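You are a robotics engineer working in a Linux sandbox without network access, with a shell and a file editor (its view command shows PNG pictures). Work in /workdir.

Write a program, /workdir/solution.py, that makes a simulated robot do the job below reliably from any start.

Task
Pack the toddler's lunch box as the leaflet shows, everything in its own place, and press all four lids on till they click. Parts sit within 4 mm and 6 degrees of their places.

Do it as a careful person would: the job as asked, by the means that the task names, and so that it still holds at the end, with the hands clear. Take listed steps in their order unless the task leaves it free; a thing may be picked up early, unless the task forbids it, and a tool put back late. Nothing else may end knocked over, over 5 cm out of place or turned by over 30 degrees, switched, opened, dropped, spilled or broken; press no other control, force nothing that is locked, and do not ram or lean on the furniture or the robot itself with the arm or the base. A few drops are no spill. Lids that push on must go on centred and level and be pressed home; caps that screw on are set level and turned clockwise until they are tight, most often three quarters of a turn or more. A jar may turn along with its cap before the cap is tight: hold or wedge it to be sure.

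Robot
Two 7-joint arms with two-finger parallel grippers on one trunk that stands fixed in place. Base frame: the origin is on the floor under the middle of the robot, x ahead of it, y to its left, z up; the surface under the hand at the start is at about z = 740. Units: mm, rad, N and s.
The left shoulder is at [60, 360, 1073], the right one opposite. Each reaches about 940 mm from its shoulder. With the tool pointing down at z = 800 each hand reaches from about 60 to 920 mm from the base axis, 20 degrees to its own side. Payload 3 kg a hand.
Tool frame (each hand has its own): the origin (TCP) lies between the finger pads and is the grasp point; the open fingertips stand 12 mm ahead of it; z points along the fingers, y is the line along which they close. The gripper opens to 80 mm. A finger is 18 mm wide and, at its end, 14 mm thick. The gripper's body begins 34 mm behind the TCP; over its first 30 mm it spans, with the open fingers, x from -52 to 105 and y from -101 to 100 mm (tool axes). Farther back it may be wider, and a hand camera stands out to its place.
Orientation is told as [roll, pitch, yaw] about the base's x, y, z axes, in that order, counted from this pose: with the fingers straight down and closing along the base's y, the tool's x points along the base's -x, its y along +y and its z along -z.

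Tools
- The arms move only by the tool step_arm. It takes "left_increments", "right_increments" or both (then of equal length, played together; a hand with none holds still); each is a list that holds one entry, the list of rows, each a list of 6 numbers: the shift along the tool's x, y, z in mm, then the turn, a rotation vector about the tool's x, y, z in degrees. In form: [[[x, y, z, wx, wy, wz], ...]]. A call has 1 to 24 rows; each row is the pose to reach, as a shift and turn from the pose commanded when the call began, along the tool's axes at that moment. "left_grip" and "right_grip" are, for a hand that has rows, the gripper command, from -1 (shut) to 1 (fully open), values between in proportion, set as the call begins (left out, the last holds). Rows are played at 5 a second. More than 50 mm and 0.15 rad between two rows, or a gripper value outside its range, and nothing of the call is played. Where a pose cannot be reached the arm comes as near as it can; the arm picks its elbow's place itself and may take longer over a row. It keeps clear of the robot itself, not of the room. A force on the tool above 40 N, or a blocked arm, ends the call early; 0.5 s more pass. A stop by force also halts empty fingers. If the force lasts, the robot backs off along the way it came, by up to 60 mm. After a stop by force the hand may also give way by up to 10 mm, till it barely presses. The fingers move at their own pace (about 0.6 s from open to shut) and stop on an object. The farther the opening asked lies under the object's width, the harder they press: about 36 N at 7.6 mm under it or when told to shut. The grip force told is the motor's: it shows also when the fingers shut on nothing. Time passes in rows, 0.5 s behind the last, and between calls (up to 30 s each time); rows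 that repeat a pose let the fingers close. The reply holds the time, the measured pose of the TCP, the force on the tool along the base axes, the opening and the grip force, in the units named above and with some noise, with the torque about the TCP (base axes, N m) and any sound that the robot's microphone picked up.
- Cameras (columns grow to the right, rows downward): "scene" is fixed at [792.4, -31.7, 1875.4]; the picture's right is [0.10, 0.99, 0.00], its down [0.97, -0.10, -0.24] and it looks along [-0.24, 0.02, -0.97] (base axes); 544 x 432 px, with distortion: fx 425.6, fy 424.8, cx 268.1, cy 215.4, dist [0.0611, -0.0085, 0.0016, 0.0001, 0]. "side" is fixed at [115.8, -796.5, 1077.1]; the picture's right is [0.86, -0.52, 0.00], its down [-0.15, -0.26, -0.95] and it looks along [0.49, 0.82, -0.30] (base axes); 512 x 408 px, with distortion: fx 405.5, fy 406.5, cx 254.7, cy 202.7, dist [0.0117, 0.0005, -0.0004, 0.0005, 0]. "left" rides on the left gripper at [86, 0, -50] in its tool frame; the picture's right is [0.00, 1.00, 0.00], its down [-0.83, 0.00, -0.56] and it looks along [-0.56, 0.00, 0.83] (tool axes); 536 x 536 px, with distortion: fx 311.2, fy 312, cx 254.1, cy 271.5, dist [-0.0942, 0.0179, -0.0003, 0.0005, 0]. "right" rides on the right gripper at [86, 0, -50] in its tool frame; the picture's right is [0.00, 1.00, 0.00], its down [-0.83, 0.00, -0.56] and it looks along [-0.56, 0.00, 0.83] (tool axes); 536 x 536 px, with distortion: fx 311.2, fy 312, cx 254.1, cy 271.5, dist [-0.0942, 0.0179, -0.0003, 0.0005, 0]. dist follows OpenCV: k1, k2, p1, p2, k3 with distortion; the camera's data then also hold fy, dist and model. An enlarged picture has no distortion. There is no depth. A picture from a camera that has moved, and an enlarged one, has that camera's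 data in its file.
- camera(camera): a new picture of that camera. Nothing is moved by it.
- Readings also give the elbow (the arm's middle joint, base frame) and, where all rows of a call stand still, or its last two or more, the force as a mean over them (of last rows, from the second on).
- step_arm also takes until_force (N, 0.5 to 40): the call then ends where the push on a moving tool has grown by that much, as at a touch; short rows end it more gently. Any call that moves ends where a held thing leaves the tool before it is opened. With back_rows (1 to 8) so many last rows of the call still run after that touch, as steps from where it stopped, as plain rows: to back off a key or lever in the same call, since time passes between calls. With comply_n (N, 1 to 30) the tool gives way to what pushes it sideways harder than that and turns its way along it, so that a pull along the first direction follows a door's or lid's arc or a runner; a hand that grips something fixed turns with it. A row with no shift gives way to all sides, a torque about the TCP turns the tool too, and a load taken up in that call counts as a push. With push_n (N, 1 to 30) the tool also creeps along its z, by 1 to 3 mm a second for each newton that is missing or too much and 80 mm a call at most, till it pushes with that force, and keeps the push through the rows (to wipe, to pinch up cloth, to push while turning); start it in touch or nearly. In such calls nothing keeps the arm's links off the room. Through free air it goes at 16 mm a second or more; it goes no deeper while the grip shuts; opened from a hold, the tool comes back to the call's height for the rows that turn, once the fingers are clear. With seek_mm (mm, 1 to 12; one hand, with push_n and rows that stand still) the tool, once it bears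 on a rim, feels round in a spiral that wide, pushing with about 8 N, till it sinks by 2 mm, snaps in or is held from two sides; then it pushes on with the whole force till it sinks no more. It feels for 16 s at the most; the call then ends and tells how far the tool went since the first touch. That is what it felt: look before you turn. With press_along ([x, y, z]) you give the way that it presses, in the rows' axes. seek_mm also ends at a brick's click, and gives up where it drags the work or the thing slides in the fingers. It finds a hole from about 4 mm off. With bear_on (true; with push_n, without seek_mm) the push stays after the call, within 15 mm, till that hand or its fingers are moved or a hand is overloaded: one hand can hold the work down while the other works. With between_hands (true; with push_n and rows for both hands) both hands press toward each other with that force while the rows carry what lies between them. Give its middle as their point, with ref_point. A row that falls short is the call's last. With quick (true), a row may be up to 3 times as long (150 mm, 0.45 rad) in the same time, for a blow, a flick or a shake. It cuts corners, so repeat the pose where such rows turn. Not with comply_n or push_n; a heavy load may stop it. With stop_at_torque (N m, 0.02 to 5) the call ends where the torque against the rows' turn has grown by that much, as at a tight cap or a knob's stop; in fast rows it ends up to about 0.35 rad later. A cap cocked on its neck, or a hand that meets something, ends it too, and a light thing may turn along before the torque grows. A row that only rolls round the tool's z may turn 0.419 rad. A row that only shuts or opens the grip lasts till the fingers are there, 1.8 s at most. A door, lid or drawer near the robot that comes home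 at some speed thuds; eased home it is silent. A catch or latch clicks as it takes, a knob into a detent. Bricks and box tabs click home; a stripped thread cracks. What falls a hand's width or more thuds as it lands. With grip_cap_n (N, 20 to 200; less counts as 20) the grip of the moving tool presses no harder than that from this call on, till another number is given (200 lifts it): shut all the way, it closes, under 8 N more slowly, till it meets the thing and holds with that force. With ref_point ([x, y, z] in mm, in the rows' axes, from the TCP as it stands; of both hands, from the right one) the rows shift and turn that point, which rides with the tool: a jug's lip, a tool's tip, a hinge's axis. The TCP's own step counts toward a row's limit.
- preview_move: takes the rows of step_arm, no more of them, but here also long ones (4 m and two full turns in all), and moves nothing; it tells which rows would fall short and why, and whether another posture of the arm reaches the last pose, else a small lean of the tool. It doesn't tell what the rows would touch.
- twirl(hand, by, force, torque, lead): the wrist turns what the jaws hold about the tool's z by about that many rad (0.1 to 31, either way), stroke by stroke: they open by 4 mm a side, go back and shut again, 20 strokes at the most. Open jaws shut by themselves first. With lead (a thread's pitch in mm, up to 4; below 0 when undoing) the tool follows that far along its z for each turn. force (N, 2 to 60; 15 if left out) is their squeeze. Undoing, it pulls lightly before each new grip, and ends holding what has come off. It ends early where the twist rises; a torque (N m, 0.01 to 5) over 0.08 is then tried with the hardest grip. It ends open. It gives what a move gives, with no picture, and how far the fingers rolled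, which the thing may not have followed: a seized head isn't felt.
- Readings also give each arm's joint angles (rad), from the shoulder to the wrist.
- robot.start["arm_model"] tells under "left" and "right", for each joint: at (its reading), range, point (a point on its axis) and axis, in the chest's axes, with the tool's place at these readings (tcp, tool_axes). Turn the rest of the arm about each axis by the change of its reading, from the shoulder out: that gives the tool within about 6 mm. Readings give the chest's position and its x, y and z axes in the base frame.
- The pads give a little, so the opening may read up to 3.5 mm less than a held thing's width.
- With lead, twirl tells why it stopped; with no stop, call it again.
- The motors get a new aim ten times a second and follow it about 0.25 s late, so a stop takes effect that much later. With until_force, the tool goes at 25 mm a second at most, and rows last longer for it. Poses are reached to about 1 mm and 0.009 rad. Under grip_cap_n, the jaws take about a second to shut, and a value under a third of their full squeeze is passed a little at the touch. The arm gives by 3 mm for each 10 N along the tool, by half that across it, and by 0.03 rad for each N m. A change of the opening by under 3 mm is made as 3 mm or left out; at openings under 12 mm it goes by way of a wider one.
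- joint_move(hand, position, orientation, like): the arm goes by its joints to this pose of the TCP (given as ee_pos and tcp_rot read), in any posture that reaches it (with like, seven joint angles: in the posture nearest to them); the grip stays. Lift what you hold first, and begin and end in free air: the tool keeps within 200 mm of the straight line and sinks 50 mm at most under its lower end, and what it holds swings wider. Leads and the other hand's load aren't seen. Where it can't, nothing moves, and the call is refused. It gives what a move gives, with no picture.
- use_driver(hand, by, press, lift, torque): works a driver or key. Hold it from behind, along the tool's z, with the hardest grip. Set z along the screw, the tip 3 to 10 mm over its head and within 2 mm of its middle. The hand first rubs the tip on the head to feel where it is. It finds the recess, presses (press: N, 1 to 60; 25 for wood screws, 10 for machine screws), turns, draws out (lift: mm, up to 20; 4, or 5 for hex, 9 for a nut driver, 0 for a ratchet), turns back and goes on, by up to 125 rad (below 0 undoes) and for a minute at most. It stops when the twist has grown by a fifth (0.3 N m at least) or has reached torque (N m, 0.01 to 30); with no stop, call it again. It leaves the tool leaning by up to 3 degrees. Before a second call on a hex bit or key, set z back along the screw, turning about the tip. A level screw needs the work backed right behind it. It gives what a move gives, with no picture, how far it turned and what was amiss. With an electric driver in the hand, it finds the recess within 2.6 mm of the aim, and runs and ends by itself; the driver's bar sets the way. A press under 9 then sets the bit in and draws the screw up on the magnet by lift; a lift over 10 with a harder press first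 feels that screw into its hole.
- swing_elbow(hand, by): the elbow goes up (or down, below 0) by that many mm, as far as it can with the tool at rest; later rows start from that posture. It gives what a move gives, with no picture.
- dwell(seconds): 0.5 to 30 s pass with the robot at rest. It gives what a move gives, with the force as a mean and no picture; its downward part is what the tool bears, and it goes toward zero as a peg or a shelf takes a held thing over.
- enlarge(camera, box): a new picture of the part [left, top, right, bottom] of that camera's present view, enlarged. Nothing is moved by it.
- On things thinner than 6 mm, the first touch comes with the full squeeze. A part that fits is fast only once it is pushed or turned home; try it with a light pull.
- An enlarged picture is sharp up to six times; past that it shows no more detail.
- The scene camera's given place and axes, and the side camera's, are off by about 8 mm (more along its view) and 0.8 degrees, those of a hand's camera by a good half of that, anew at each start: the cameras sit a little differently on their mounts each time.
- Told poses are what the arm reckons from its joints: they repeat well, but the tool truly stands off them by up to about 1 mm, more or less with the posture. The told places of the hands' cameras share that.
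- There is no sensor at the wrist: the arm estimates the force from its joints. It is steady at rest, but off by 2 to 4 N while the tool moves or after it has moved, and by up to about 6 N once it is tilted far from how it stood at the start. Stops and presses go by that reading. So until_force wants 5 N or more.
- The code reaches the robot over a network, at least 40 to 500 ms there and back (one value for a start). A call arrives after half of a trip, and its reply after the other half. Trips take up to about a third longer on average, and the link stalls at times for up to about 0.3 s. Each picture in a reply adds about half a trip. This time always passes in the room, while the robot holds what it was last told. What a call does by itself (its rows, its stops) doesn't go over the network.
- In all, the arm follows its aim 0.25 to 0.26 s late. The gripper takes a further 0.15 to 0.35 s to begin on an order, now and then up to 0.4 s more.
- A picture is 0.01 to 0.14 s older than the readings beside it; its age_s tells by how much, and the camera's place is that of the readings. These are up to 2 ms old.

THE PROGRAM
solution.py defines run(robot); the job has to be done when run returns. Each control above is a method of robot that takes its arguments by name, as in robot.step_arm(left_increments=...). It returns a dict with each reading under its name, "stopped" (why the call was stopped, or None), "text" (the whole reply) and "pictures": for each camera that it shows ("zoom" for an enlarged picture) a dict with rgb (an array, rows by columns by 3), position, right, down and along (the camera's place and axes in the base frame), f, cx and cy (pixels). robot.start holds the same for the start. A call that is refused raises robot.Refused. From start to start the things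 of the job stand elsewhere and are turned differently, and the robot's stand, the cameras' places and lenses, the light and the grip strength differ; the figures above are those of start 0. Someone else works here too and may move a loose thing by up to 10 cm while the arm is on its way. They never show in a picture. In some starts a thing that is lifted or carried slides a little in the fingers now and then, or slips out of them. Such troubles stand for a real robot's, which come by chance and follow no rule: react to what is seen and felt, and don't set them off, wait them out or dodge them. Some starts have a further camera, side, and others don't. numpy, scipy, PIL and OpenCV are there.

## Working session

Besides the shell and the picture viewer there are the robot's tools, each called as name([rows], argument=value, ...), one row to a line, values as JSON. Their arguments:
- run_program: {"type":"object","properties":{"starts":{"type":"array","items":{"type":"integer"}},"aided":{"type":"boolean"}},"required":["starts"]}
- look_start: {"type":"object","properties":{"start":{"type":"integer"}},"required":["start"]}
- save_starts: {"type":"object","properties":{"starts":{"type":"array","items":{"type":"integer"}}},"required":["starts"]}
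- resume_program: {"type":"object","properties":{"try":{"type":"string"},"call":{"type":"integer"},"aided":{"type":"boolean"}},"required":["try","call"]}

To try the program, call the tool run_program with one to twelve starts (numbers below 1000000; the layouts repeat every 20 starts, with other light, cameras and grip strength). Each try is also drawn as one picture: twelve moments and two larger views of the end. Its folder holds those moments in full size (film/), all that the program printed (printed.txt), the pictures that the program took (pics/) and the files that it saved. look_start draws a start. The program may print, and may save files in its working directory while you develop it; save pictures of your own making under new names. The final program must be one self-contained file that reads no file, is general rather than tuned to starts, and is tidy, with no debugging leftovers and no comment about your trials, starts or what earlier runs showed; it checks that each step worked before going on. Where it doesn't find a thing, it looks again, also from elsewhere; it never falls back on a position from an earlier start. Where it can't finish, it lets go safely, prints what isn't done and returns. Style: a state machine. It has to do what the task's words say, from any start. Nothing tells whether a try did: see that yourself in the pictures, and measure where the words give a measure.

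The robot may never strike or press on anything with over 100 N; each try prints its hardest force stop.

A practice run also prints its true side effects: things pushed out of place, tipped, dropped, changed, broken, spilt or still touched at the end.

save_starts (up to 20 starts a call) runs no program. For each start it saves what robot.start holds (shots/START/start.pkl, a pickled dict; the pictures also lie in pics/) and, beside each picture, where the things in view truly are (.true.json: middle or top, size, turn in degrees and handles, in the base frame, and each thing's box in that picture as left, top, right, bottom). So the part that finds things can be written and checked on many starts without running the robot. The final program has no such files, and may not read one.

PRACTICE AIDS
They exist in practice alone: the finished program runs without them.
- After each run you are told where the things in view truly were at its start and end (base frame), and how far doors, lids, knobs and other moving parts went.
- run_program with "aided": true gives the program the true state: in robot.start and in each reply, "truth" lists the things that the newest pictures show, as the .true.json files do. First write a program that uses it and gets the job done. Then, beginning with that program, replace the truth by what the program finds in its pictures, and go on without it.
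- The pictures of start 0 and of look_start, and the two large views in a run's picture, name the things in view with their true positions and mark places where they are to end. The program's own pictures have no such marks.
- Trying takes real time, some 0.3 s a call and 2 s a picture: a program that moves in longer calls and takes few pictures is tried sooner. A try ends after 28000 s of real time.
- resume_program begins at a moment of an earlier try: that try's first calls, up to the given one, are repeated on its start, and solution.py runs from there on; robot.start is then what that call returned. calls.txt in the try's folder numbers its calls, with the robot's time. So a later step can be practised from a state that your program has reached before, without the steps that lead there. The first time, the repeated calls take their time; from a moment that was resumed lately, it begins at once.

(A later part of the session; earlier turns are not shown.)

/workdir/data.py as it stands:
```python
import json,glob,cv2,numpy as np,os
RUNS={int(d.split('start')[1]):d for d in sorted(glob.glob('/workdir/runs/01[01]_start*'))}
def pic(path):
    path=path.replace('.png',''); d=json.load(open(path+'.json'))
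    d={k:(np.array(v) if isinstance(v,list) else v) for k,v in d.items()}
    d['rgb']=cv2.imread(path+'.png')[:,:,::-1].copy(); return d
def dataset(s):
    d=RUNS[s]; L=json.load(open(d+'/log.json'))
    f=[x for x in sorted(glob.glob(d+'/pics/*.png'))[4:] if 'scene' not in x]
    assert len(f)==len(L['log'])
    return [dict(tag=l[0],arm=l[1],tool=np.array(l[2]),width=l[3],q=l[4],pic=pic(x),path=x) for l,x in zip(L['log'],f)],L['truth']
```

```bash
cd /workdir; ls runs/060_start251 | head -20; cat rep.py; for s in 251 255; do echo "== $s"; cat runs/060_start$s/dbg.txt | cut -c1-330 | tail -60; done
```

```text
calls.txt
dbg.txt
film
film.png
log.pkl
pics
printed.txt
solution.py
"""short report of a batch: rep.py RUN [starts]"""
import sys,glob,re,numpy as np
for d in sorted(glob.glob('/workdir/runs/%s_start*'%sys.argv[1]),key=lambda d:int(d.split('start')[1])):
    if sys.argv[2:] and d.split('start')[1] not in sys.argv[2:]: continue
    L=open(d+'/dbg.txt').read().split('\n'); print('==',d.split('/')[-1],[l for l in L if l.startswith('END')]); kind=''; n=0; out=[]
    for l in L:
        if l.startswith('FIND'): kind=l[5:].split(' #')[0]; continue
        if 'mounts' in l:
            if '{}' not in l: out.append('  '+l[l.index('missing'):])
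        elif 'CHECK' in l:
            off=np.array(re.search(r'off\[(.*?)\]',l)[1].split(),float); m=re.search(r'TRUE-err\[(.*?)\] y(\S+) t\d+/(\d+)',l)
            if np.linalg.norm(off)>2.8 or m and (np.linalg.norm(np.array(m[1].split(),float))>2.8 or abs(float(m[2]))>3.5 or int(m[3])>3): out.append('  %s:%s'%(kind,l[9:]))
        elif 'SEEK' in l or 'NUDGE' in l or 'DRAWN' in l: out.append(l[:200])
        elif 'VIA' in l: out.append('  %s: via%s'%(kind,l.split('VIA')[1]))
        elif l and not l.startswith((' ','END','RECOVER','The lunch')) or '!!' in l or 'File' in l: out.append('  '+(kind+': ' if l.startswith('no ') else '')+l[:130])
        elif l.startswith('     #') and re.search('thud|limit|reach|left the tool.*xx',l): out.append('  %s:%s'%(kind,l[4:170]))
    seen=[]
    for o in out:
        if o not in seen[-2:] and len(seen)<16: print(o[:170]); seen.append(o)
== 251
    load_in_hand sandwich v391 s0.77 n151 d[-1.1 -0.1  1.3] a0.4 err[-1.9 -0.5 -0.6] y-0.1 t0/0
    load_in_hand sandwich v391 s0.78 n152 d[-1.   0.1  4.5] a0.8 err[-1.8 -0.2 -0.3] y0.3 t1/0
    follow_box lunch box v391 s0.98 n139 d[ 0.1 -0.1  0.1] a0.0 err[-1.3 -0.5 -0.6] y-0.2 t0/0
     #394 l [599.6  -8.3 815.7] F[ 2.2 -1.7  2.2] w48.7/7.7 row 7 (left hand): the force on the tool changed by as much as w 
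sandwich: it does not go down into its place
RECOVER sandwich #394 t826 cpu58 j3 0.3 0.4
    load_in_hand sandwich v397 s0.82 n151 d[-1.2  0.2  1.5] a0.5 err[-1.2 -0.3 -0.7] y-0.1 t0/0
    load_in_hand sandwich v397 s0.82 n151 d[-1.1  0.5  4.8] a0.8 err[-1.1  0.1 -0.4] y0.2 t0/0
    follow_box lunch box v397 s0.98 n139 d[-0.   0.1 -0. ] a0.1 err[-1.3 -0.4 -0.7] y-0.2 t0/0
     #401 l [600.7  -8.7 815.3] F[0.  0.4 3.3] w48.7/8.2 row 5 (left hand): the force on the tool changed by as much as w 
sandwich: it does not go down into its place
RECOVER sandwich #401 t837 cpu58 j3 0.3 0.4
    load_in_hand sandwich v404 s0.75 n151 d[-1.6 -0.6  1.1] a0.4 err[-2.  -1.1 -0.3] y0.3 t0/0
    load_in_hand sandwich v404 s0.75 n150 d[-1.6 -0.4  4.4] a0.5 err[-2.1 -0.9 -0.1] y0.1 t0/0
    lower #408 d[0.5 0.4 0.8] w48.7/7.6
FIND sandwich #410 t853 cpu58 j3 0.3 0.4
  plan left c42 at[580.2 140.  761.8] pick t0 c0 o69 l0.0 g(0,p0) place z809 fall41 
    relocate sandwich v412 s0.93 n164 d[-0.   0.7 -0.8] a0.1 err[-1.9 -0.2 -0. ] y-0.5 t0/0
    close_in sandwich v414 s0.87 n164 d[ 0.1 -0.1 -0.1] a0.1 err[-1.8 -0.3 -0.1] y-0.5 t0/0
    grasp #419 w48.7/7.7
    load_in_hand sandwich v422 s0.79 n151 d[-1.4  0.4  0.1] a0.3 err[-1.6 -0.2 -0.3] y0.1 t0/0
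    load_in_hand sandwich v422 s0.79 n150 d[-1.3  0.4  3.2] a0.9 err[-1.5 -0.2 -0.3] y0.6 t1/0
    follow_box lunch box v422 s0.98 n140 d[-0.  -0.1 -0.1] a0.1 err[-1.3 -0.5 -0.7] y-0.2 t0/0
     #426 l [601.1 -10.5 815.6] F[ 0.7 -0.7  1.8] w48.7/8.1 row 6 (left hand): the force on the tool changed by as much as w 
sandwich: it does not go down into its place
RECOVER sandwich #426 t879 cpu59 j3 0.3 0.4
    load_in_hand sandwich v429 s0.80 n150 d[-1.2  0.1  1.3] a0.7 err[-2.  -0.7 -0.4] y-0.1 t0/0
    load_in_hand sandwich v429 s0.81 n150 d[-1.1  0.2  4.6] a1.3 err[-1.9 -0.6 -0.1] y0.4 t1/0
    follow_box lunch box v429 s0.98 n138 d[ 0.1 -0.2 -0. ] a0.0 err[-1.2 -0.7 -0.7] y-0.2 t0/0
     #433 l [600.8 -10.  815.2] F[ 0.3 -0.9  2.3] w48.7/8.2 row 5 (left hand): the force on the tool changed by as much as w 
sandwich: it does not go down into its place
RECOVER sandwich #433 t889 cpu59 j3 0.3 0.4
    load_in_hand sandwich v436 s0.79 n150 d[-1.4  0.2  1.4] a0.5 err[-2.2 -0.5  0.1] y-0.1 t0/1
    load_in_hand sandwich v436 s0.80 n151 d[-1.3  0.5  4.7] a1.0 err[-2.  -0.3  0.4] y0.4 t0/1
    follow_box lunch box v436 s1.00 n137 d[-0.2 -0.   0. ] a0.0 err[-1.4 -0.7 -0.6] y-0.2 t0/0
     #440 l [600.8 -10.4 815. ] F[ 0.  -1.8  2.8] w48.7/8.0 row 5 (left hand): the force on the tool changed by as much as w 
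sandwich: it does not go down into its place
RECOVER sandwich #440 t900 cpu59 j3 0.3 0.4
    load_in_hand sandwich v443 s0.72 n150 d[-1.4  0.1  1. ] a0.5 err[-1.6 -0.3 -0.3] y-0.3 t0/0
    load_in_hand sandwich v443 s0.72 n150 d[-1.4  0.1  4.1] a0.9 err[-1.6 -0.3 -0.2] y-0.3 t1/0
    lower #447 d[-0.1  0.   0.8] w48.7/8.0
FIND sandwich #449 t916 cpu60 j3 0.3 0.4
  plan left c42 at[580.1 140.6 761.7] pick t0 c0 o69 l0.0 g(0,p0) place z809 fall41 
    relocate sandwich v451 s0.92 n164 d[-0.   0.5 -0.7] a0.1 err[-1.9  0.2 -0.1] y-0.4 t0/0
    close_in sandwich v453 s0.87 n164 d[-0.2 -0.2 -0.1] a0.1 err[-2.1  0.  -0.1] y-0.5 t0/0
    grasp #458 w48.7/8.0
    load_in_hand sandwich v461 s0.79 n150 d[-1.5  0.7 -0. ] a0.2 err[-1.7  0.4 -0.2] y0.4 t0/0
    load_in_hand sandwich v461 s0.80 n150 d[-1.4  0.6  2.9] a0.6 err[-1.6  0.3 -0.2] y0.8 t1/0
    follow_box lunch box v461 s0.98 n140 d[0.1 0.3 0.1] a0.1 err[-1.2 -0.4 -0.6] y-0.2 t0/0
     #464 l [600.7  -9.6 817.7] F[ 0.  -0.6  1.7] w48.7/8.2 row 7 (left hand): the force on the tool changed by as much as w 
sandwich: it does not go down into its place
RECOVER sandwich #464 t940 cpu60 j3 0.3 0.4
    load_in_hand sandwich v467 s0.79 n150 d[-1.5  0.3  0.2] a0.3 err[-1.4 -0.5 -0. ] y-0.0 t0/0
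    load_in_hand sandwich v467 s0.80 n150 d[-1.4  0.3  3.2] a0.7 err[-1.4 -0.5  0. ] y0.4 t1/0
    follow_box lunch box v467 s0.98 n145 d[-0.1 -0.1  0.3] a0.0 err[-1.3 -0.5 -0.4] y-0.2 t0/0
     #470 l [600.  -10.  817.8] F[ 0.4 -0.7  0.6] w48.7/8.5 row 7 (left hand): the force on the tool changed by as much as w 
sandwich: it does not go down into its place
     #473 l [582.2 139.9 773.6] F[ 2.2 -0.5  0.2] w48.7/8.3 row 15 (left hand): the force on the tool changed by as much as  
Not done: sandwich, rice cake, sandwich
END #476 t965 cpu61
== 255
FIND sandwich #334 t647 cpu49 j3 0.0 0.4
  plan left c47 at[581.8 371.5 758.1] pick t16 c6 o69 l0.0 g(0,p0) place z809 fall41 
    relocate sandwich v336 s0.76 n115 d[-0.6  0.3 -0.6] a15.8 err[-1.8 -0.3  0.5] y-0.2 t16/15
    relocate sandwich v336 s0.79 n115 d[-0.6  0.3 -0.6] a0.9 err[-1.8 -0.3  0.5] y-0.2 t16/15
    close_in sandwich v338 s0.76 n165 d[-0.3 -0.7 -0.1] a0.6 err[-2.2 -1.   0.4] y-0.8 t16/15
    grasp #343 w49.0/5.8
    load_in_hand sandwich v346 s0.74 n148 d[-1.7 -0.   0.1] a0.7 err[-2.1 -1.6 -0.5] y89.7 t1/1
    load_in_hand sandwich v346 s0.77 n148 d[-1.8  0.   3.1] a0.7 err[-2.1 -1.6 -0.5] y89.4 t1/1
    follow_box lunch box v346 s0.99 n103 d[-0.5 -0.2  0.5] a0.1 err[-1.1 -1.3 -0.1] y-0.0 t0/0
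    lower #350 d[-0.4  0.4 -0.3] w49.0/6.2
    follow_box lunch box v354 s0.98 n226 d[0.  0.2 0.5] a0.1 err[-1.  -1.1 -0.2] y-0.1 t0/0
    measure sandwich v354 s0.50 n96 d[-2.9 -1.6  0. ] a1.0 err[ -5.2  -7.9 -10.3] y0.9 t0/0
    measure sandwich v356 s0.51 n192 d[5.8 0.1 0. ] a0.1 err[  0.6  -7.9 -10.3] y0.8 t0/0
    CHECK off[ 2.8 -1.6  0. ] TRUE-err[-1.4 -5.3  0. ] y0.0 t0/0
     #358 l [552.4 -45.6 799.6] F[-0.7 -0.6  1.9] w0.0/21.5 row 4 (left hand): the force on the tool changed by as much as w 
sandwich: it has not gone down into its place
  NUDGE seek_dropped
    follow_box lunch box v363 s1.00 n230 d[ 0.1 -0.3  0.3] a0.1 err[-0.9 -1.4 -0.3] y-0.2 t0/0
  SEEK [(array([ 565.2, -188.6,  770.8]), 's0.56', True, 'err[  14.2 -147.6   -6.2] y-0.3 t1/0'), (array([549.8, -43. , 776.2]), 's0.88', True, 'err[-1.2 -2.  -0.8] y-0.1 t1/0')] find
FIND sandwich #365 t704 cpu51 j3 0.1 0.4
    relocate sandwich v367 s0.51 n83 d[-3.  -1.8 -0. ] a0.8 err[  11.1 -149.5   -6.2] y-1.1 t1/0
    relocate sandwich v376 s0.35 n68 d[2.3 3.9 0. ] a0.5 err[  -5.5 -180.9   -6.2] y-0.6 t1/0
  DRAWN CLEAR
  plan right c44 at[ 543.3 -225.7  770.8] pick t1 c2 o69 l0.0 g(0,p0) place z809 fall41 
    relocate sandwich v378 s0.31 n88 d[-0.3  7.5  0. ] a0.5 err[  -8.1 -177.2   -6.2] y-0.7 t1/0
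    relocate sandwich v380 s0.28 n176 d[-0.3  7.5 -0. ] a0.6 err[  -8.1 -177.2   -6.2] y-0.5 t1/0
sandwich: it is no longer where it was
    follow_box lunch box v386 s0.99 n227 d[ 1.3  1.3 -0.4] a0.1 err[ 0.4 -0.  -1.1] y-0.0 t0/0
  SEEK [(array([549.8, -43. , 776.2]), 's0.88', True, 'err[-1.2 -2.  -0.8] y-0.1 t1/0')] find
FIND sandwich #388 t765 cpu62 j3 0.4 0.8
sandwich: there is none that a hand can take
RECOVER sandwich #388 t765 cpu63 j3 0.4 0.8
FIND sandwich #388 t765 cpu63 j3 0.4 0.8
     #391 unwind
     #401 unwind
sandwich: there is none that a hand can take
RECOVER sandwich #409 t804 cpu64 j3 0.3 0.4
FIND sandwich #409 t804 cpu64 j3 0.3 0.4
sandwich: there is none that a hand can take
RECOVER sandwich #427 t836 cpu65 j3 0.4 0.1
FIND sandwich #427 t836 cpu65 j3 0.4 0.1
     #438 unwind
sandwich: there is none that a hand can take
RECOVER sandwich #446 t870 cpu66 j3 0.3 0.0
FIND sandwich #446 t870 cpu66 j3 0.3 0.0
sandwich: there is none that a hand can take
RECOVER sandwich #464 t902 cpu67 j3 0.4 0.1
FIND sandwich #464 t902 cpu67 j3 0.4 0.1
     #466 unwind
     #476 unwind
sandwich: there is none that a hand can take
RECOVER sandwich #484 t938 cpu69 j3 0.3 0.3
FIND sandwich #484 t938 cpu69 j3 0.3 0.3
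sandwich: there is none that a hand can take
RECOVER sandwich #502 t970 cpu70 j3 0.4 0.2
FIND sandwich #502 t970 cpu70 j3 0.4 0.2
     #513 unwind
sandwich: there is none that a hand can take
Not done: sandwich, rice cake, sandwich
END #522 t1007 cpu71
```

```bash
cd /workdir; cat lg.py | head -60; cat hk_food.txt; grep -n "emulated" -A12 runs/060_start251/dbg.txt | cut -c1-250 | sed -n 1,200p | grep -A14 "sandwich: emul"; echo ======; grep -A40 "sandwich: emulated" runs/060_start256/dbg.txt | cut -c1-250 | head -60
```

```text
import glob,pickle,os,time,sys
exec(''.join(open(f).read() for f in sorted(glob.glob('/workdir/src/*.py'))))
from data import pic; from m import montage
np.set_printoptions(precision=1,suppress=True,linewidth=200)
_s=open('/workdir/vt.py').read(); exec(_s[_s.index('def draw'):_s.index('def boxtruth')]); exec(_s[_s.index('KIND={'):_s.index('def standing')])
N={k.name:k for k in KINDS}
class Log:
    def __init__(s,d):
        s.d=glob.glob('/workdir/runs/'+d+'*')[0]; z=pickle.load(open(s.d+'/log.pkl','rb'))
        s.V={v['n']:v for v in z['views']}; s.fits=z['fits']; s.snaps=z['snaps']; s.cal=None
        if s.snaps: s.cal=dict(zip(('left','right'),s.snaps[min(s.snaps)]['arms']))
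        f=sorted(glob.glob(s.d+'/pics/*.png'),key=lambda x:int(os.path.basename(x).split('_')[0])); f=[x for x in f if not os.path.basename(x).startswith('000')]
        f=[x for x in f if 'zoom' not in x]; s.files=dict(zip(sorted(s.V),f[-len(s.V):])); s.Z=sorted(z.get('zooms') or {})
    def view(s,n):
        v=s.V[n]; m,b=s.cal[v['arm']] if s.cal else (v['mount'],v['balance'])
        w=View(pic(s.files[n]),v['tool'],v['opening'],m,b); w.n=n; return w
    def things(s,n): return [Thing(N[k],f) for k,f,p in s.V[n]['things']]
    def true(s,n,kind,near=None):
        c=[t for t in s.V[n]['truth'] if KIND.get(t['name']) is kind]
        if near is not None: c=[min(c,key=lambda t:np.linalg.norm(near-t['centre']))]
        return c
    def survey(s): return [s.view(n) for n,v in s.V.items() if v['state']=='survey']
def plot(things,name,area=((300,-600),(1059,600)),k=0.9,marks=()):
    T=Terrain(things); h=T.heights[0].copy()
    for p in marks:
        q=(p[:,:2]-WORK_AREA[0]).astype(int).clip(0,np.array(h.shape)-1); h[q[:,0],q[:,1]]=200
    a=(np.array(area)-WORK_AREA[0]).astype(int); im=h[a[0,0]:a[1,0],a[0,1]:a[1,1]][::-1,::-1]
    im=cv2.applyColorMap(np.clip(im*3.5,0,255).astype(np.uint8),cv2.COLORMAP_TURBO)
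    cv2.imwrite(name,cv2.resize(im,None,fx=k,fy=k,interpolation=cv2.INTER_NEAREST))
def fake_arms(): return [Arm(None,n,{n+'_ee_pos':[400,300*s,1000],n+'_tcp_rot':[0,0,0]}) for n,s in (('left',1),('right',-1))]
def world(s): return [Thing(BOX,s['box'])]+[Thing(N[k],f) for k,f in s['loose']+s['packed']]
def zoom(L,n):
    z=pickle.load(open(L.d+'/log.pkl','rb'))['zooms']; v=L.V[n-1]; m,b=(v['mount'],v['balance'])
    return View(z[n],v['tool'],v['opening'],m,b)
ONLY=14
PRE='''
import random
rnd=random.Random(int(P.robot.start['left_ee_pos'][0]*10))
_carry=Packer.carry; done=[]
def carry(s):
    if len(s.todo) not in done and s.plan.hold.soft and s.plan.spot is None:
        done.append(len(s.todo)); a=s.arm
        b.rise(a,s.load)
        off=np.array([rnd.uniform(-8,8),rnd.uniform(-8,12),12])
        b.go(a,shifted(s.plan.place.tool,off),load=s.load)
        a.grip(62); a.grip(46)
        raise Fault('emulated drop at %s'%off)
    return _carry(s)
Packer.carry=carry
'''
178:sandwich: emulated drop at [ 1.6 10.5 12. ]
179-RECOVER sandwich #324 t699 cpu54 j3 0.3 0.4
180-    load_in_hand sandwich v329 s0.44 n145 d[ 1.6 -0.6  0.2] a2.1 err[ 1.1 15.9 58.9] y-89.3 t2/90
181-    load_in_hand sandwich v329 s0.56 n136 d[ 0.5 -4.2  0.8] a4.8 err[-0.  12.2 56.6] y-89.4 t5/90
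182-    load_in_hand sandwich v329 s0.38 n143 d[-2.8 -0.7  2.5] a10.9 err[-3.4 15.7 53.2] y-89.3 t11/90
183-    load_in_hand sandwich v329 s0.38 n143 d[-2.9 -3.  -1.2] a2.5 err[-3.4 16.4 53.7] y-89.3 t11/90
184-    load_in_hand sandwich v329 s0.56 n136 d[ 0.5 -1.5  1.1] a9.6 err[-0.1 12.  56.4] y-89.6 t5/90
185-    load_in_hand sandwich v329 s0.47 n145 d[-2.6 -5.2  6.7] a22.1 err[-3.1 17.5 62.6] y-88.1 t8/90
186-    load_in_hand sandwich v329 s0.54 n136 d[ 0.5  1.3 -0.6] a25.1 err[-0.1 11.7 56.3] y-89.8 t6/90
187-    follow_box lunch box v333 s0.95 n230 d[-1.2  0.1  0. ] a0.0 err[-0.7 -0.2 -0.6] y-0.5 t0/0
188-    measure sandwich v335 s0.22 n235 d[0.1 1.8 0.1] a1.7 err[ -3.2   8.5 -24.2] y-1.2 t0/90
189-  SEEK [(array([482.9, 308.4, 757.9]), 's0.79', False, 'err[-1.1 -0.6  0.9] y-0.1 t10/10')] find
190-FIND sandwich #342 t738 cpu56 j3 0.2 0.4
======
sandwich: emulated drop at [-3.9  6.8 12. ]
RECOVER sandwich #336 t751 cpu54 j3 0.0 0.0
    load_in_hand sandwich v341 s0.49 n143 d[ 1.5 -0.   0. ] a1.0 err[ 1.1 16.8 58.6] y-17.0 t1/90
    load_in_hand sandwich v341 s0.50 n145 d[ 1.2 -4.3  0.6] a3.4 err[ 0.8 12.5 56.2] y-17.1 t4/90
    load_in_hand sandwich v341 s0.44 n142 d[ 2.6 -3.9  0. ] a8.1 err[ 2.2 12.9 50.6] y-17.4 t8/90
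    load_in_hand sandwich v341 s0.49 n140 d[-4.3 -5.2 -3.2] a5.6 err[-4.8 14.5 51.8] y-16.0 t9/90
    load_in_hand sandwich v341 s0.52 n142 d[ 3.2 -2.   0.9] a10.3 err[ 2.9 11.9 55.8] y-17.5 t4/90
    load_in_hand sandwich v341 s0.51 n143 d[ 2.2 -9.8  0.4] a32.4 err[ 1.6 13.  56.7] y-16.8 t3/90
    load_in_hand sandwich v341 s0.63 n138 d[-6.2  1.2 -0.2] a26.5 err[-6.4 12.  55.9] y-17.7 t4/90
    load_in_hand sandwich v346 s0.50 n144 d[ 1.4 -0.1  0.1] a1.0 err[ 1.  16.8 58.7] y-17.0 t1/90
    load_in_hand sandwich v346 s0.50 n141 d[ 3.3 -4.3  0.6] a3.5 err[ 2.9 12.6 56.2] y-17.5 t4/90
    load_in_hand sandwich v346 s0.40 n135 d[ 0.  -2.6  1. ] a8.8 err[-0.4 14.3 51.6] y-17.4 t9/90
    load_in_hand sandwich v346 s0.49 n140 d[-4.4 -5.3 -3.1] a5.6 err[-4.9 14.5 51.9] y-16.0 t9/90
    load_in_hand sandwich v346 s0.52 n142 d[ 3.1 -2.3  0.8] a10.2 err[ 2.8 11.7 55.7] y-17.5 t4/90
    load_in_hand sandwich v346 s0.53 n145 d[ 1.4 -9.6  0.6] a32.1 err[ 0.8 13.3 56.9] y-16.7 t3/90
    load_in_hand sandwich v346 s0.59 n138 d[-6.3  1.4 -0.1] a26.6 err[-6.5 12.3 56.1] y-17.8 t3/90
sandwich: it did not come up with the hand
RECOVER sandwich #346 t763 cpu54 j3 0.0 0.0
    load_in_hand sandwich v351 s0.49 n143 d[ 1.6 -0.2  0.1] a0.8 err[ 1.3 16.7 58.7] y-17.0 t1/90
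    load_in_hand sandwich v351 s0.52 n142 d[ 3.3 -4.1  0.7] a3.4 err[ 3.  12.8 56.3] y-17.5 t3/90
    load_in_hand sandwich v351 s0.37 n145 d[ 1.3 -2.2  1.3] a9.0 err[ 1.  14.7 51.9] y-17.1 t9/90
    load_in_hand sandwich v351 s0.49 n140 d[-4.5 -5.3 -3.1] a5.5 err[-4.9 14.5 51.9] y-16.1 t9/90
    load_in_hand sandwich v351 s0.52 n142 d[ 3.1 -1.7  1.1] a10.5 err[ 2.9 12.3 56. ] y-17.5 t4/90
    load_in_hand sandwich v351 s0.52 n141 d[  3.6 -10.4  -0.1] a33.4 err[ 3.1 12.5 56.1] y-17.1 t4/90
    load_in_hand sandwich v351 s0.59 n138 d[-6.3  1.4 -0.1] a26.7 err[-6.4 12.2 56. ] y-17.8 t3/90
    follow_box lunch box v355 s0.95 n230 d[-0.2  0.2  0.2] a0.1 err[-1.   1.  -0.4] y-0.1 t0/0
    measure sandwich v357 s0.21 n232 d[-0.7  3.1 -0.7] a0.2 err[  3.   12.6 -25.1] y73.2 t0/90
  SEEK [(array([579.9, 397.8, 761.2]), 's0.66', False, 'err[-1.1  0.8  0.2] y0.1 t0/0'), (array([586.8,  96. , 793.7]), 's0.46', True, 'err[-3.2 17.  24.7] y-11.5 t23/90')] find
FIND sandwich #357 t786 cpu55 j3 0.0 0.0
  plan left c62 at[579.9 397.8 761.2] pick t0 c1 o69 l0.0 g(0,p0) place z829 fall61 
    relocate sandwich v360 s0.96 n164 d[ 1.7 -0.1 -0.3] a0.1 err[ 0.6  0.7 -0.2] y0.1 t0/0
    close_in sandwich v362 s0.88 n164 d[-0.3 -0.2  0.1] a0.2 err[ 0.3  0.5 -0. ] y-0.1 t0/0
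    grasp #367 w48.6/9.4
    load_in_hand sandwich v370 s0.74 n150 d[-1.2  0.2  0.2] a0.1 err[-1.2 -0.1 -0.3] y-89.9 t0/0
    load_in_hand sandwich v370 s0.79 n150 d[-2.7  3.   5. ] a1.7 err[-2.8  2.6  1.4] y-89.6 t2/0
    follow_box lunch box v370 s0.90 n139 d[ 0.1 -0.3  0.2] a0.2 err[-0.9  0.7 -0.5] y0.1 t0/0
    lower #374 d[ 0.5 -0.5  0.2] w48.6/9.8
    follow_box lunch box v378 s0.98 n230 d[0.  0.4 0.3] a0.1 err[-0.8  1.2 -0.4] y0.0 t0/0
    measure sandwich v378 s0.84 n32 d[ 7.3 -4.1  0. ] a0.0 err[ 11.    5.7 -24.3] y-84.0 t0/90
    CHECK off[ 7.1 -4.4  0. ] TRUE-err[  4.6   8.7 -14. ] y6.0 t0/90
  NUDGE check
--
sandwich: emulated drop at [-6.  -3.1 12. ]
RECOVER sandwich #444 t958 cpu63 j3 0.1 0.1
    load_in_hand sandwich v449 s0.32 n148 d[ 0.6 -3.  -0.6] a0.7 err[ 0.3 -2.9 23.2] y-89.8 t1/0
    load_in_hand sandwich v449 s0.39 n147 d[ -0.8   2.8 -11.9] a9.0 err[-1.   2.9  8.9] y-89.7 t9/0
    load_in_hand sandwich v449 s0.39 n147 d[-0.8  3.  -7.3] a8.1 err[-1.1  3.1  8.5] y-89.7 t8/0
    load_in_hand sandwich v449 s0.39 n147 d[ -0.9   6.  -13.7] a20.8 err[-1.1  3.2  8.3] y-89.7 t6/0
    load_in_hand sandwich v449 s0.36 n148 d[-0.4 -1.4 -8.1] a0.6 err[-0.8  2.  10.1] y-90.0 t14/0
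    load_in_hand sandwich v449 s0.44 n149 d[ 3.3 -6.  -4.1] a1.9 err[  3.2 -11.3  21.3] y-89.4 t32/0
    load_in_hand sandwich v449 s0.35 n146 d[-0.3 -5.9 -6.6] a13.8 err[-0.8  1.6 11. ] y-89.9 t16/0
    follow_box lunch box v453 s0.78 n116 d[ 0.9 -1.   0.3] a0.3 err[-0.1 -0.2 -0.4] y-0.3 t0/0
  SEEK [(array([588.5,  85.7, 804.9]), 's0.98', True, 'err[ 0.5 -0.3 -0.1] y-0.4 t3/0'), (array([600.7,  83.9, 755. ]), 's0.66', True, 'err[ 10.7   4.9 -14. ] y-2.4 t0/90')] find
FIND sandwich #455 t980 cpu64 j3 0.1 0.3
  plan right c22 at[588.5  85.7 804.9] pick t3 c3 o69 l0.0 g(0,p0) place z809 fall19 
    relocate sandwich v457 s0.99 n116 d[-0.7  0.4  0.1] a0.2 err[-0.2  0.1  0. ] y-0.6 t3/0
    relocate sandwich v457 s0.99 n116 d[-0.9  0.3  0.4] a2.5 err[-0.4 -0.1  0.3] y-0.2 t1/0
    close_in sandwich v459 s0.94 n164 d[-0.4  0.   0.1] a0.3 err[-0.6  0.1  0.1] y-1.0 t3/0
    grasp #464 w48.6/12.2
    load_in_hand sandwich v467 s0.72 n151 d[-1.1  0.1 -0.6] a1.6 err[-0.2  1.1 -1. ] y88.6 t2/3
```

```bash
cd /workdir; grep -A24 "rice cake: emulated" runs/060_start257/dbg.txt | cut -c1-250 | head -70; cat src/d_search.py
```

```text
rice cake: emulated drop at [-3.8 -7.2 12. ]
RECOVER rice cake #287 t548 cpu49 j3 0.0 0.1
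    load_in_hand rice cake v292 s0.36 n76 d[-0.4  0.9 -0.5] a1.7 err[ 1.4 -0.  71.6] y0.0 t2/0
    load_in_hand rice cake v292 s0.36 n74 d[-0.6 -2.1  1.8] a4.7 err[ 1.1 -3.  70.9] y0.0 t5/0
    load_in_hand rice cake v292 s0.39 n79 d[ 1.1 -2.4  2.2] a8.4 err[ 2.8 -3.3 66.3] y0.0 t8/0
    load_in_hand rice cake v292 s0.39 n75 d[ 0.7 -3.   3.5] a7.3 err[ 0.5 -2.8 71.9] y0.0 t7/0
    load_in_hand rice cake v292 s0.40 n77 d[-0.4 -1.4 -1.4] a8.7 err[ 3.2 -3.4 67. ] y0.0 t5/0
    load_in_hand rice cake v292 s0.36 n77 d[ 1.2 -3.9  1.4] a12.9 err[-1.  -2.5 70.8] y0.0 t17/0
    load_in_hand rice cake v292 s0.34 n78 d[-1.3 -0.7 -5.9] a7.0 err[ 4.3 -3.9 63.4] y0.0 t23/0
    follow_box lunch box v296 s1.00 n132 d[-0.5  0.   0.3] a0.1 err[ 0.2 -0.6 -0.3] y0.1 t0/0
  SEEK [(array([459.1, 139.9, 753.9]), 's0.93', False, 'err[ 0.1 -1.1 -0.1] y0.0 t16/16'), (array([ 542.9, -111.3,  752. ]), 's0.79', True, 'err[ 1.9 -0.3  0. ] y0.0 t0/0')] check
    follow_box lunch box v300 s0.99 n88 d[ 0.3  0.3 -0. ] a0.0 err[ 0.5 -0.2 -0.7] y0.1 t0/0
    measure rice cake v300 s0.78 n77 d[-0.1  0.3 -0. ] a0.5 err[ 2.   0.3 -7.3] y0.0 t0/0
    CHECK off[-3.  -6.9  0. ] TRUE-err[4.5 7.5 0. ] y0.0 t0/0
  NUDGE check
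    follow_box lunch box v307 s0.98 n88 d[ 0.2  0.  -0. ] a0.0 err[ 0.7 -0.2 -0.7] y0.1 t0/0
    measure rice cake v307 s0.99 n77 d[ 1.9  7.1 -0. ] a0.8 err[ 1.2 -0.5 -7.3] y0.0 t0/0
    CHECK off[-1.1  0.2  0. ] TRUE-err[ 1.5 -0.5  0. ] y0.0 t0/0
FIND sandwich #307 t582 cpu50 j3 0.4 0.1
  plan left c42 at[743.1 425.4 751.1] pick t0 c0 o69 l0.0 g(0,p0) place z809 fall41 
    relocate sandwich v310 s0.96 n116 d[ 0.4 -1.2 -0.2] a0.3 err[ 0.5 -0.8 -0.1] y0.1 t0/0
    close_in sandwich v312 s0.73 n164 d[ 0.4 -0.4  0.1] a0.1 err[ 0.9 -1.2 -0.1] y0.2 t0/0
    grasp #317 w48.8/6.8
sandwich: emulated drop at [-5.4 -5.1 12. ]
RECOVER sandwich #321 t608 cpu51 j3 0.0 0.1
--
rice cake: emulated drop at [-2.7 -7.4 12. ]
RECOVER rice cake #356 t673 cpu54 j3 0.0 0.7
    load_in_hand rice cake v361 s0.40 n83 d[-3.1  0.1 -0.9] a2.5 err[-3.  -0.2 55.6] y0.0 t3/0
    load_in_hand rice cake v361 s0.64 n72 d[-0.8 -4.9  9. ] a24.4 err[-0.7 -5.2 62.5] y0.0 t25/0
    load_in_hand rice cake v361 s0.40 n78 d[1.  3.3 0.5] a8.4 err[ 1.1  3.  48.9] y0.0 t8/0
    load_in_hand rice cake v361 s0.61 n87 d[-1.1  0.5  9.4] a16.3 err[-3.2  0.2 62. ] y0.0 t30/0
    load_in_hand rice cake v361 s0.41 n78 d[ 0.4  3.4 -6.1] a2.9 err[ 2.6  3.1 46.7] y0.0 t14/0
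    load_in_hand rice cake v361 s0.62 n75 d[-0.3  1.1  8.9] a2.3 err[-4.7  0.8 62.4] y0.0 t32/0
    load_in_hand rice cake v361 s0.44 n58 d[ 2.8 -1.8 10.5] a7.1 err[ 7.3 -2.1 64.4] y0.0 t37/0
    follow_box lunch box v366 s0.99 n230 d[-1.4 -0.  -0.1] a0.1 err[-0.8 -0.4 -0.7] y0.0 t0/0
  SEEK [(array([ 543.6, -103.7,  752. ]), 's0.79', True, 'err[-0.4 -0.7 -0. ] y0.0 t0/0'), (array([ 544.2, -112. ,  768. ]), 's0.82', True, 'err[ 0.2 -1.   0. ] y0.0 t0/0')] check
    follow_box lunch box v370 s0.99 n103 d[ 0.3 -0.7 -0.1] a0.0 err[-0.5 -1.1 -0.7] y-0.0 t0/0
    measure rice cake v370 s1.00 n75 d[0.1 0.6 0.2] a0.2 err[ 0.6 -1.1 -7.1] y0.0 t0/0
    CHECK off[-0.4 -7.5  0. ] TRUE-err[1.5 7.5 0. ] y0.0 t0/0
     #373 unwind
  NUDGE check
    follow_box lunch box v381 s0.99 n107 d[-0.4  0.2  0. ] a0.0 err[-0.9 -0.9 -0.6] y-0.0 t0/0
    measure rice cake v381 s1.00 n77 d[0.4 5.7 0.2] a0.0 err[-0.4 -1.2 -7.1] y0.0 t0/0
    CHECK off[ 0.  -1.9  0. ] TRUE-err[0.5 1.5 0. ] y0.0 t0/0
FIND sandwich #381 t723 cpu55 j3 0.0 0.3
  plan left c28 at[475.5 404.9 758. ] pick t15 c9 o69 l0.0 g(0,p0) place z809 fall19 
    relocate sandwich v385 s0.70 n116 d[ 0.4  0.  -0.9] a13.4 err[-0.1 -1.  -0.9] y0.1 t13/12
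    relocate sandwich v385 s0.73 n116 d[ 0.4  0.1 -0.9] a1.8 err[-0.1 -1.  -0.8] y0.1 t13/12
    close_in sandwich v387 s0.79 n165 d[-0.8 -0.3 -0. ] a0.2 err[-0.9 -1.3 -0.9] y-0.1 t13/12
    grasp #392 w49.0/4.9


# ----------------------------------------------------------------------------- finding

GRID = 3.0
CREDIBLE = 0.38
WORK_AREA = np.array([[240.0, -720.0], [1060.0, 720.0]])


def covers(footprint, point, margin=0.0):
    return cv2.pointPolygonTest(footprint, tuple(map(float, point[:2])), True) > -margin


def plan_view(colour, height, views, area):
    """How strongly the views show a colour at each place of a level plane."""
    x, y = np.mgrid[area[0, 0]:area[1, 0]:GRID, area[0, 1]:area[1, 1]:GRID]
    points = np.c_[x.ravel(), y.ravel(), np.full(x.size, height)]
    total, weights = np.zeros(x.shape), np.full(x.shape, 0.03)
    for view in views:
        pixels = view.project(points)[0].reshape(*x.shape, 2)
        steepness = ((view.eye[2] - height) / np.linalg.norm(points - view.eye, axis=1)).reshape(x.shape)
        weight = view.sample(view.field, pixels) * steepness ** 4
        table = np.median(view.contrast(colour)[view.field > 0][::16])
        total += weight * np.maximum(view.sample(view.contrast(colour), pixels) - table, -0.1)
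        weights += weight
    return (total / weights).astype(np.float32)


def stencil(kind, frame):
    """A filter that answers to a thing's footprint standing out from its surround."""
    half = int(np.linalg.norm(kind.size[:2]) / 2 / GRID) + 9
    inside = np.zeros((2 * half + 1,) * 2, np.uint8)
    for points, colour in kind.hulls:
        if colour == kind.colour:
            corners = (apply(frame, points)[:, 1::-1] / GRID + half) * 16
            cv2.fillConvexPoly(inside, cv2.convexHull(corners.astype(np.int32)), 1, shift=4)
    smear = int((0.55 * kind.size[2] - kind.size[1]) / 2 / GRID)
    if smear > 0:
        inside = cv2.dilate(inside, disc(smear))
    away = cv2.distanceTransform(1 - inside, cv2.DIST_L2, 3)
    core = (inside > 0) & (cv2.distanceTransform(inside, cv2.DIST_L2, 3) < 7)
    surround = (away > 1) & (away < 6)
    return (core / core.sum() - surround / surround.sum()).astype(np.float32)


def guesses(kind, rest, views, area, number, taken, floor=TABLE):
    """The likeliest frames on a floor, away from the taken footprints, for a thing that lies in this way."""
    coloured = apply(rest, np.vstack([points for points, colour in kind.hulls if colour == kind.colour]))
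    rest = shifted(rest, (coloured.min(0) + coloured.max(0)) * (-0.5, -0.5, 0))
    image = plan_view(kind.colour, floor + (RIM if kind is BOX else min(coloured[:, 2].max(), 22) + 2), views, area)
    order = kind.symmetry if tilt_of(rest) < 0.1 else 1
    step = np.clip(14 / max(kind.size[:2]), 4 * DEG, 30 * DEG)
    yaws = np.arange(0, 2 * np.pi / order, step) if order else [0.0]
    answers = np.array([cv2.filter2D(image, -1, stencil(kind, level(0, 0, 0, yaw) @ rest)) for yaw in yaws])
    best = answers.max(0)
    peaks = np.argwhere((best == cv2.dilate(best, np.ones((9, 9)))) & (best > 0.1))
    peaks = [peak for peak in peaks if not any(covers(footprint, area[0] + GRID * peak) for footprint in taken)]
    frames = []
    for i, j in sorted(peaks, key=lambda peak: -best[tuple(peak)])[:number]:
        yaw = yaws[answers[:, i, j].argmax()]
        turns = [0] if order != 1 else [0, np.pi] if kind.symmetry else np.arange(8) * np.pi / 4
        frames += [level(*(area[0] + GRID * np.array([i, j])), floor, yaw + extra) @ rest for extra in turns]
    return frames


def best_views(kind, frame, views, number=4):
    """The views that show most of a thing, and from nearest."""
    points = apply(frame, kind.points[::max(len(kind.points) // 24, 1)])
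    merits = [view.sees(points).mean() ** 2 / np.linalg.norm(view.eye - frame[:3, 3]) for view in views]
    return [views[k] for k in np.argsort(merits)[::-1][:number] if merits[k] > 0.1 * max(merits)]


def footings(kind, frame, supports):
    """The ways in which a thing at this place may rest: on the table, on a support, or against its edge.

    Yields each as a starting frame, its prior and the handicap of its score.
    """
    middle = apply(frame, kind.middle)
    base = shifted(frame, UP * (TABLE - apply(frame, kind.points)[:, 2].min()))
    on_table = True
    for support in supports:
        local, half = apply(inverse(support.frame), middle)[:2], support.kind.size[:2] / 2
        outward = local - np.clip(local, -half + 6, half - 6)
        beyond, height = (abs(local) - half).max(), support.kind.size[2]
        on_table &= beyond > -6
        if beyond < 6:
            start = shifted(base, UP * height)
            yield start, resting(kind, start), 0.0
        if -6 < beyond < max(kind.size[:2]) / 2 + 8 and kind.size[0] < 150:
            down = unit(support.frame[:3, :2] @ outward)
            slope = np.arctan2(height, max(kind.size[:2]) * 0.75)
            start = moved(base, np.r_[0, 0, height * 0.7, slope * np.cross(UP, down)], kind.middle)
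            yield start, resting(kind, start, 2.0, 0.1), 0.03
    if on_table:
        yield base, resting(kind, base), 0.0


def settle(kind, frame, views, supports, screens=(), reaches=(10, 6, 4, 2.5, 1.5)):
    """The best fit of a thing near this frame."""
    views = best_views(kind, frame, views)
    fits = [Thing(kind, frame)]
    for start, prior, handicap in footings(kind, frame, supports) if views else ():
        fits.append(fit(kind, start, views, prior, reaches, screens))
        fits[-1].score -= handicap
    return max(fits, key=lambda thing: thing.score)


def search(kind, views, known=(), area=WORK_AREA):
    """All that looks like this kind of thing in the views, apart from the known things; the best first."""
    supports = [thing for thing in known if thing.kind in SUPPORTS]
    screens = [thing for thing in known if thing.kind in (BOX, RACK)]
    taken = [thing.footprint for thing in known if thing.kind not in SUPPORTS]
    number = kind.count + (9 if kind.colour in PALE else 3)
    reaches = (25, 15, 10, 6, 4, 2.5, 1.5) if kind.size[0] > 150 else (10, 6, 4, 2.5, 1.5)
    frames = [frame for rest in kind.rests for frame in guesses(kind, rest, views, area, number, taken)]
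    if kind in DIVIDERS:
        frames += [rack.frame @ level(0, y, 0) for rack in supports if rack.kind is RACK for y in SLOTS]
    found = [settle(kind, frame, views, supports, screens, reaches) for frame in frames]
    if kind is BOX:     # its narrow compartments are so dark that a fit may leave them out
        found += [settle(kind, thing.frame @ level(x, y, 0), views, supports, screens, reaches)
                  for thing in sorted(found, key=lambda thing: -thing.trust)[:3:2] if thing.score < 0.85
                  for x, y in ((35, 0), (-35, 0), (0, 35), (0, -35))]
    return sorted(found, key=lambda thing: -thing.trust)


def tumbled(kind, views, known, area):
    """The best fit of a dropped thing that may have landed at any height and lean, in views from several sides."""
    alike = [thing for thing in known if thing.kind.colour == kind.colour or {thing.kind.colour, kind.colour} <= set(PALE)]
    screens = [thing for thing in known if thing.kind in (BOX, RACK, *DIVIDERS)]
    fits = [Thing(kind, np.eye(4))]
    for floor, rest in product(TABLE + np.array([4, 24, 44]), kind.landings):
        taken = [thing.footprint for thing in alike if thing.middle[2] > floor - 10]
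        for frame in guesses(kind, rest, views, area, 3, taken, floor):
            found = fit(kind, frame, views, resting(kind, frame, 15, 0.4), (14, 10, 7, 5, 3, 2, 1.5), screens)
            if (apply(found.frame, kind.points)[:, 2].min() > TABLE - 3
                    and all(np.linalg.norm(found.middle - thing.middle) > 10 for thing in alike)):
                found.perched = True
                fits.append(found)
    return max(fits, key=lambda thing: thing.trust)


def overlap(first, second):
    """Whether two fitted things claim the same room."""
    return (first.kind in SUPPORTS) == (second.kind in SUPPORTS) and (
        covers(first.footprint, second.middle, 6) or covers(second.footprint, first.middle, 6))


def discover(wanted, views, known, area=WORK_AREA):
    """Looks for as many things of each kind as wanted says, apart from the known ones."""
    found = []
    for group in ((BOX, LEAFLET, COVER, BOARD, RACK), PARTS):
        fits = [thing for kind in group if wanted.get(kind) for thing in search(kind, views, known + found, area)]
        for thing in sorted(fits, key=lambda thing: -thing.trust):
            if (thing.trust > CREDIBLE and sum(other.kind is thing.kind for other in found) < wanted[thing.kind]
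                    and not any(overlap(thing, other) for other in known + found)):
                found.append(thing)
    return found
```

```bash
cd /workdir; cat src/b_shapes.py | sed -n 1,159p; cat b2.py | head -40
```

```text
# ----------------------------------------------------------------------------- the parts

def ring(length, width, radius, z, steps=6):
    """A rectangle with round corners (a circle if the radius is half its size) at height z."""
    angles = np.linspace(0, np.pi / 2, steps)
    corners = []
    for quarter, (sx, sy) in enumerate([(1, 1), (-1, 1), (-1, -1), (1, -1)]):
        a = angles + quarter * np.pi / 2
        corners.append(np.c_[sx * (length / 2 - radius) + radius * np.cos(a),
                             sy * (width / 2 - radius) + radius * np.sin(a), np.full(steps, z)])
    return np.vstack(corners)


def circle(radius, z):
    return ring(2 * radius, 2 * radius, radius, z, 13)


def slab(length, width, height, corner, edge, at=(0, 0, 0)):
    """Surface points of an upright block or disc with rounded edges, its foot at `at`."""
    rings = []
    for angle in np.linspace(0, np.pi / 2, 4):
        inset, rise = edge * (1 - np.cos(angle)), edge * (1 - np.sin(angle))
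        for z in (rise, height - rise):
            rings.append(ring(length - 2 * inset, width - 2 * inset, max(corner - inset, 0), z,
                              13 if corner > 10 else 4))
    return np.vstack(rings) + at


def block(x, y, z):
    """The eight corners of a block given by its extents."""
    return np.array([(a, b, c) for a in x for b in y for c in z], float)


def lying(points, rotation):
    """The frame of a body that is turned by a rotation vector and rests on the level z = 0."""
    frame = pose(rotation=turn(rotation))
    placed = apply(frame, points)
    return shifted(frame, -np.r_[(placed.min(0) + placed.max(0))[:2] / 2, placed[:, 2].min()])


@dataclass(eq=False)
class Kind:
    """A sort of thing. Its frame stands in the middle of its foot, x along its length."""
    name: str
    colour: str
    symmetry: int                               # equal turns about z; 0 for round
    hulls: list                                 # convex bodies that show: (points, colour)
    faces: list = field(default_factory=list)   # flat faces, anticlockwise: (points, colour)
    solids: list = None                         # convex bodies that hide things and stop the hand
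    count: int = 1
    falls: tuple = ()                           # turns to the other ways in which it may be lying
    tumbles: tuple = ()                         # and to those in which it may land when dropped

    def __post_init__(self):
        self.solids = self.solids or [points for points, _ in self.hulls]
        self.points = np.vstack([points for points, _ in self.hulls])
        self.centres = [(points.min(0) + points.max(0)) / 2 for points, _ in self.hulls]
        self.size = np.ptp(self.points, axis=0)
        self.middle = np.array([0, 0, self.size[2] / 2])
        self.rests = [np.eye(4)] + [lying(self.points, np.array(fall) * DEG) for fall in self.falls]
        self.landings = self.rests + [lying(self.points, np.array(fall) * DEG) for fall in self.tumbles]


def gripped(kind, opening):
    """A thing as it looks in the jaws.

    Soft food is squeezed, a rice cake's top merges with its side, and the long divider's sides mirror the box.
    """
    if kind is LONG_DIVIDER:
        return Kind(kind.name, kind.colour, kind.symmetry, [(kind.points, "mirroring lime")])
    scale = (1, min((opening + 1) / kind.size[1], 1) if kind in FOOD else 1, 1)
    hulls, faces = ([(points * scale, colour) for points, colour in parts] for parts in (kind.hulls, kind.faces))
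    return Kind(kind.name, kind.colour, kind.symmetry, hulls, [] if kind is RICE_CAKE else faces)


def crown(kind):
    """A thing as it looks in a compartment, where its sides are in the dark."""
    colour = "reddish" if kind in CUTLERY else kind.colour
    tops = [(points[points[:, 2] > points[:, 2].max() - 2], colour) for points, _ in kind.hulls]
    return Kind(kind.name, colour, kind.symmetry, tops)


def make_pot(colour):
    body = np.vstack([circle(21.8, 0), circle(23, 3.5), circle(25, 38)])
    return Kind(f"{colour} pot", colour, 0, [(body, colour)], tumbles=([0, 87, 0],))


def make_disc(name, diameter, height, edge, count):
    return Kind(name, "white", 0, [(slab(diameter, diameter, height, diameter / 2, edge), "white")],
                [(circle(diameter / 2 - 0.15, height - 0.7 * edge), "white")], count=count)


def make_divider(name, colour, length, count):
    body = np.vstack([ring(length - 8, 3.4, 0, 0, 1), ring(length, 3.4, 0, 5, 1), ring(length, 3.4, 0, 36, 1)])
    return Kind(name, colour, 2, [(body, colour)], count=count, tumbles=([90, 0, 0],))


def make_cutlery(name, colour, head):
    handle = slab(62, 16.5, 15.5, 3.3, 3.3, (-21, 0, 0))
    return Kind(name, colour, 1, [(handle, colour), (head, colour)], tumbles=([90, 0, 0],))


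def make_sandwich():
    jam = np.array([[25, -22, 9.7], [25, 22, 9.7], [25, 22, 14], [25, -22, 14]])
    faces = [(apply(level(0, 0, 0, k * np.pi / 2), jam), "jam") for k in range(4)]
    return Kind("sandwich", "bread", 4, [(slab(50, 50, 22, 3, 2.5), "bread")], faces, count=2)


def make_muffin():
    dome = [circle(25.3 * np.cos(a), 25.5 + 16 * np.sin(a)) for a in np.radians([0, 15, 30, 45, 60, 75, 88])]
    case = np.vstack([circle(17.8, 0), circle(24.3, 25.3)])
    return Kind("muffin", "brown", 0, [(np.vstack(dome), "brown"), (case, "white")], falls=([0, 75, 0],))


def make_box():
    body = np.vstack([ring(172, 238, 5, 1.3), ring(172, 238, 5, RIM - 1), ring(170.6, 236.6, 4.4, RIM)])
    walls = [block((s * 83, s * 86), (-119, 119), (0, RIM)) for s in (-1, 1)]
    walls += [block((-86, 86), (s * 116, s * 119), (0, RIM)) for s in (-1, 1)]
    return Kind("lunch box", "blue", 1, [(body, "blue")], solids=walls + PARTITIONS)


def make_cover():
    plate = slab(245.5, 180, 13, 8, 5)
    return Kind("box lid", "lime", 2, [(plate, "lime")], solids=[plate, block((-45, 45), (-7, 7), (13, 38))])


def make_leaflet():
    """It leans back from its foot, along its own y."""
    sheet = np.array([(x, 150 * k, 2 + 265 * k) for x in (-210.5, 210.5) for k in (0, 1)])
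    steps = [block((-208, 208), (2.5 * k + 4, 155), (0, 4.5 * k + 4.5)) for k in range(60)]
    return Kind("leaflet", "white", 1, [(sheet, "white")], solids=steps)


FLOOR, RIM, SLOTS = 4.0, 56.0, (-36, 0, 36)
PARTITIONS = [block((47, 50), (-116, 116), (0, 40)), block((-83, 47), (-90, -87), (0, 40)),
              block((50, 83), (-1.5, 1.5), (0, 40))]
BOX, COVER, LEAFLET = make_box(), make_cover(), make_leaflet()
BOARD = Kind("cutting board", "wood", 2, [(slab(250, 165, 10, 4, 3), "wood")])
RACK = Kind("rack", "tan", 2, [(slab(170, 106, 6, 1, 1), "tan")],
            solids=[block((-85, 85), (-53, 53), (0, 6))] + [
                block((-50, 50), (y + s * 3, y + s * 9), (0, 17)) for y in SLOTS for s in (-1, 1)])
LONG_DIVIDER = make_divider("long divider", "lime", 201, 1)
SHORT_DIVIDER = make_divider("short divider", "yellow", 128, 2)
NOTCHES = {LONG_DIVIDER: [(x, 0, z) for x in (-34.5, 34.5) for z in range(22, 35, 2)],
           SHORT_DIVIDER: [(0, 0, z) for z in range(2, 15, 2)]}
ORANGE_POT, GREEN_POT, PURPLE_POT = (make_pot(colour) for colour in ("orange", "green", "purple"))
POT_LID = make_disc("pot lid", 56.7, 11.3, 1.5, 3)
RICE_CAKE = make_disc("rice cake", 50, 16, 2.8, 2)
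SANDWICH, MUFFIN = make_sandwich(), make_muffin()
FORK = make_cutlery("fork", "pink", slab(29.6, 21.7, 4, 1.5, 1.5, (37, 0, 4.65)))
SPOON = make_cutlery("spoon", "red", np.vstack([circle(8.4, 3.5), circle(12, 8.7)]) * (1.18, 1, 1) + (37.3, 0, 0))
ICE_PACK = Kind("ice pack", "ice", 2, [(slab(118.3, 20.2, 45.6, 3.7, 3.7), "ice")], tumbles=([90, 0, 0],))
SUPPORTS, DIVIDERS = (BOARD, RACK), (LONG_DIVIDER, SHORT_DIVIDER)
POTS, FOOD, CUTLERY = (ORANGE_POT, GREEN_POT, PURPLE_POT), (RICE_CAKE, SANDWICH, MUFFIN), (FORK, SPOON)
LONG = (*DIVIDERS, *CUTLERY, ICE_PACK)
PARTS = (*LONG, *POTS, POT_LID, *FOOD)
KINDS = (BOX, LEAFLET, COVER) + SUPPORTS + PARTS
from lg import *
for d in sorted(glob.glob('/workdir/runs/0[2-5]*_start*')):
    try: L=Log(d.split('/')[-1])
    except Exception: continue
    ns=[n for n,v in L.V.items() if v['state']=='seek_dropped' and abs(v['tool'][2,3]-960)<3]
    for i in range(0,len(ns)-2,3):
        tri=ns[i:i+3]; v=L.V[tri[1]]
        if not v['truth'] or not L.snaps: continue
        kind=N[v['kind']]; W=L.things(tri[1])
        packed=sum(p for _,_,p in v['things']); st=STEPS[packed]
        if st.kind is not kind or not HOLDS[kind].soft: continue
        place=W[0].frame@st.place
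        if gap(v['tool'],place)>200: continue
        vs=[L.view(k) for k in tri]
        B=Bench.__new__(Bench); B.box=W[0]; B.loose=W[1:]; B.packed=[]
        f=Thing(kind,place); s=B.measure(f,vs)
        c=L.true(tri[1],kind); e=min([np.linalg.norm(f.middle-t['centre']) for t in c]+[999])
        print(d[-12:],tri[0],kind.name,packed,'gap %.0f s%.2f'%(gap(v['tool'],place),s),'err %.0f'%e,f.middle)
```

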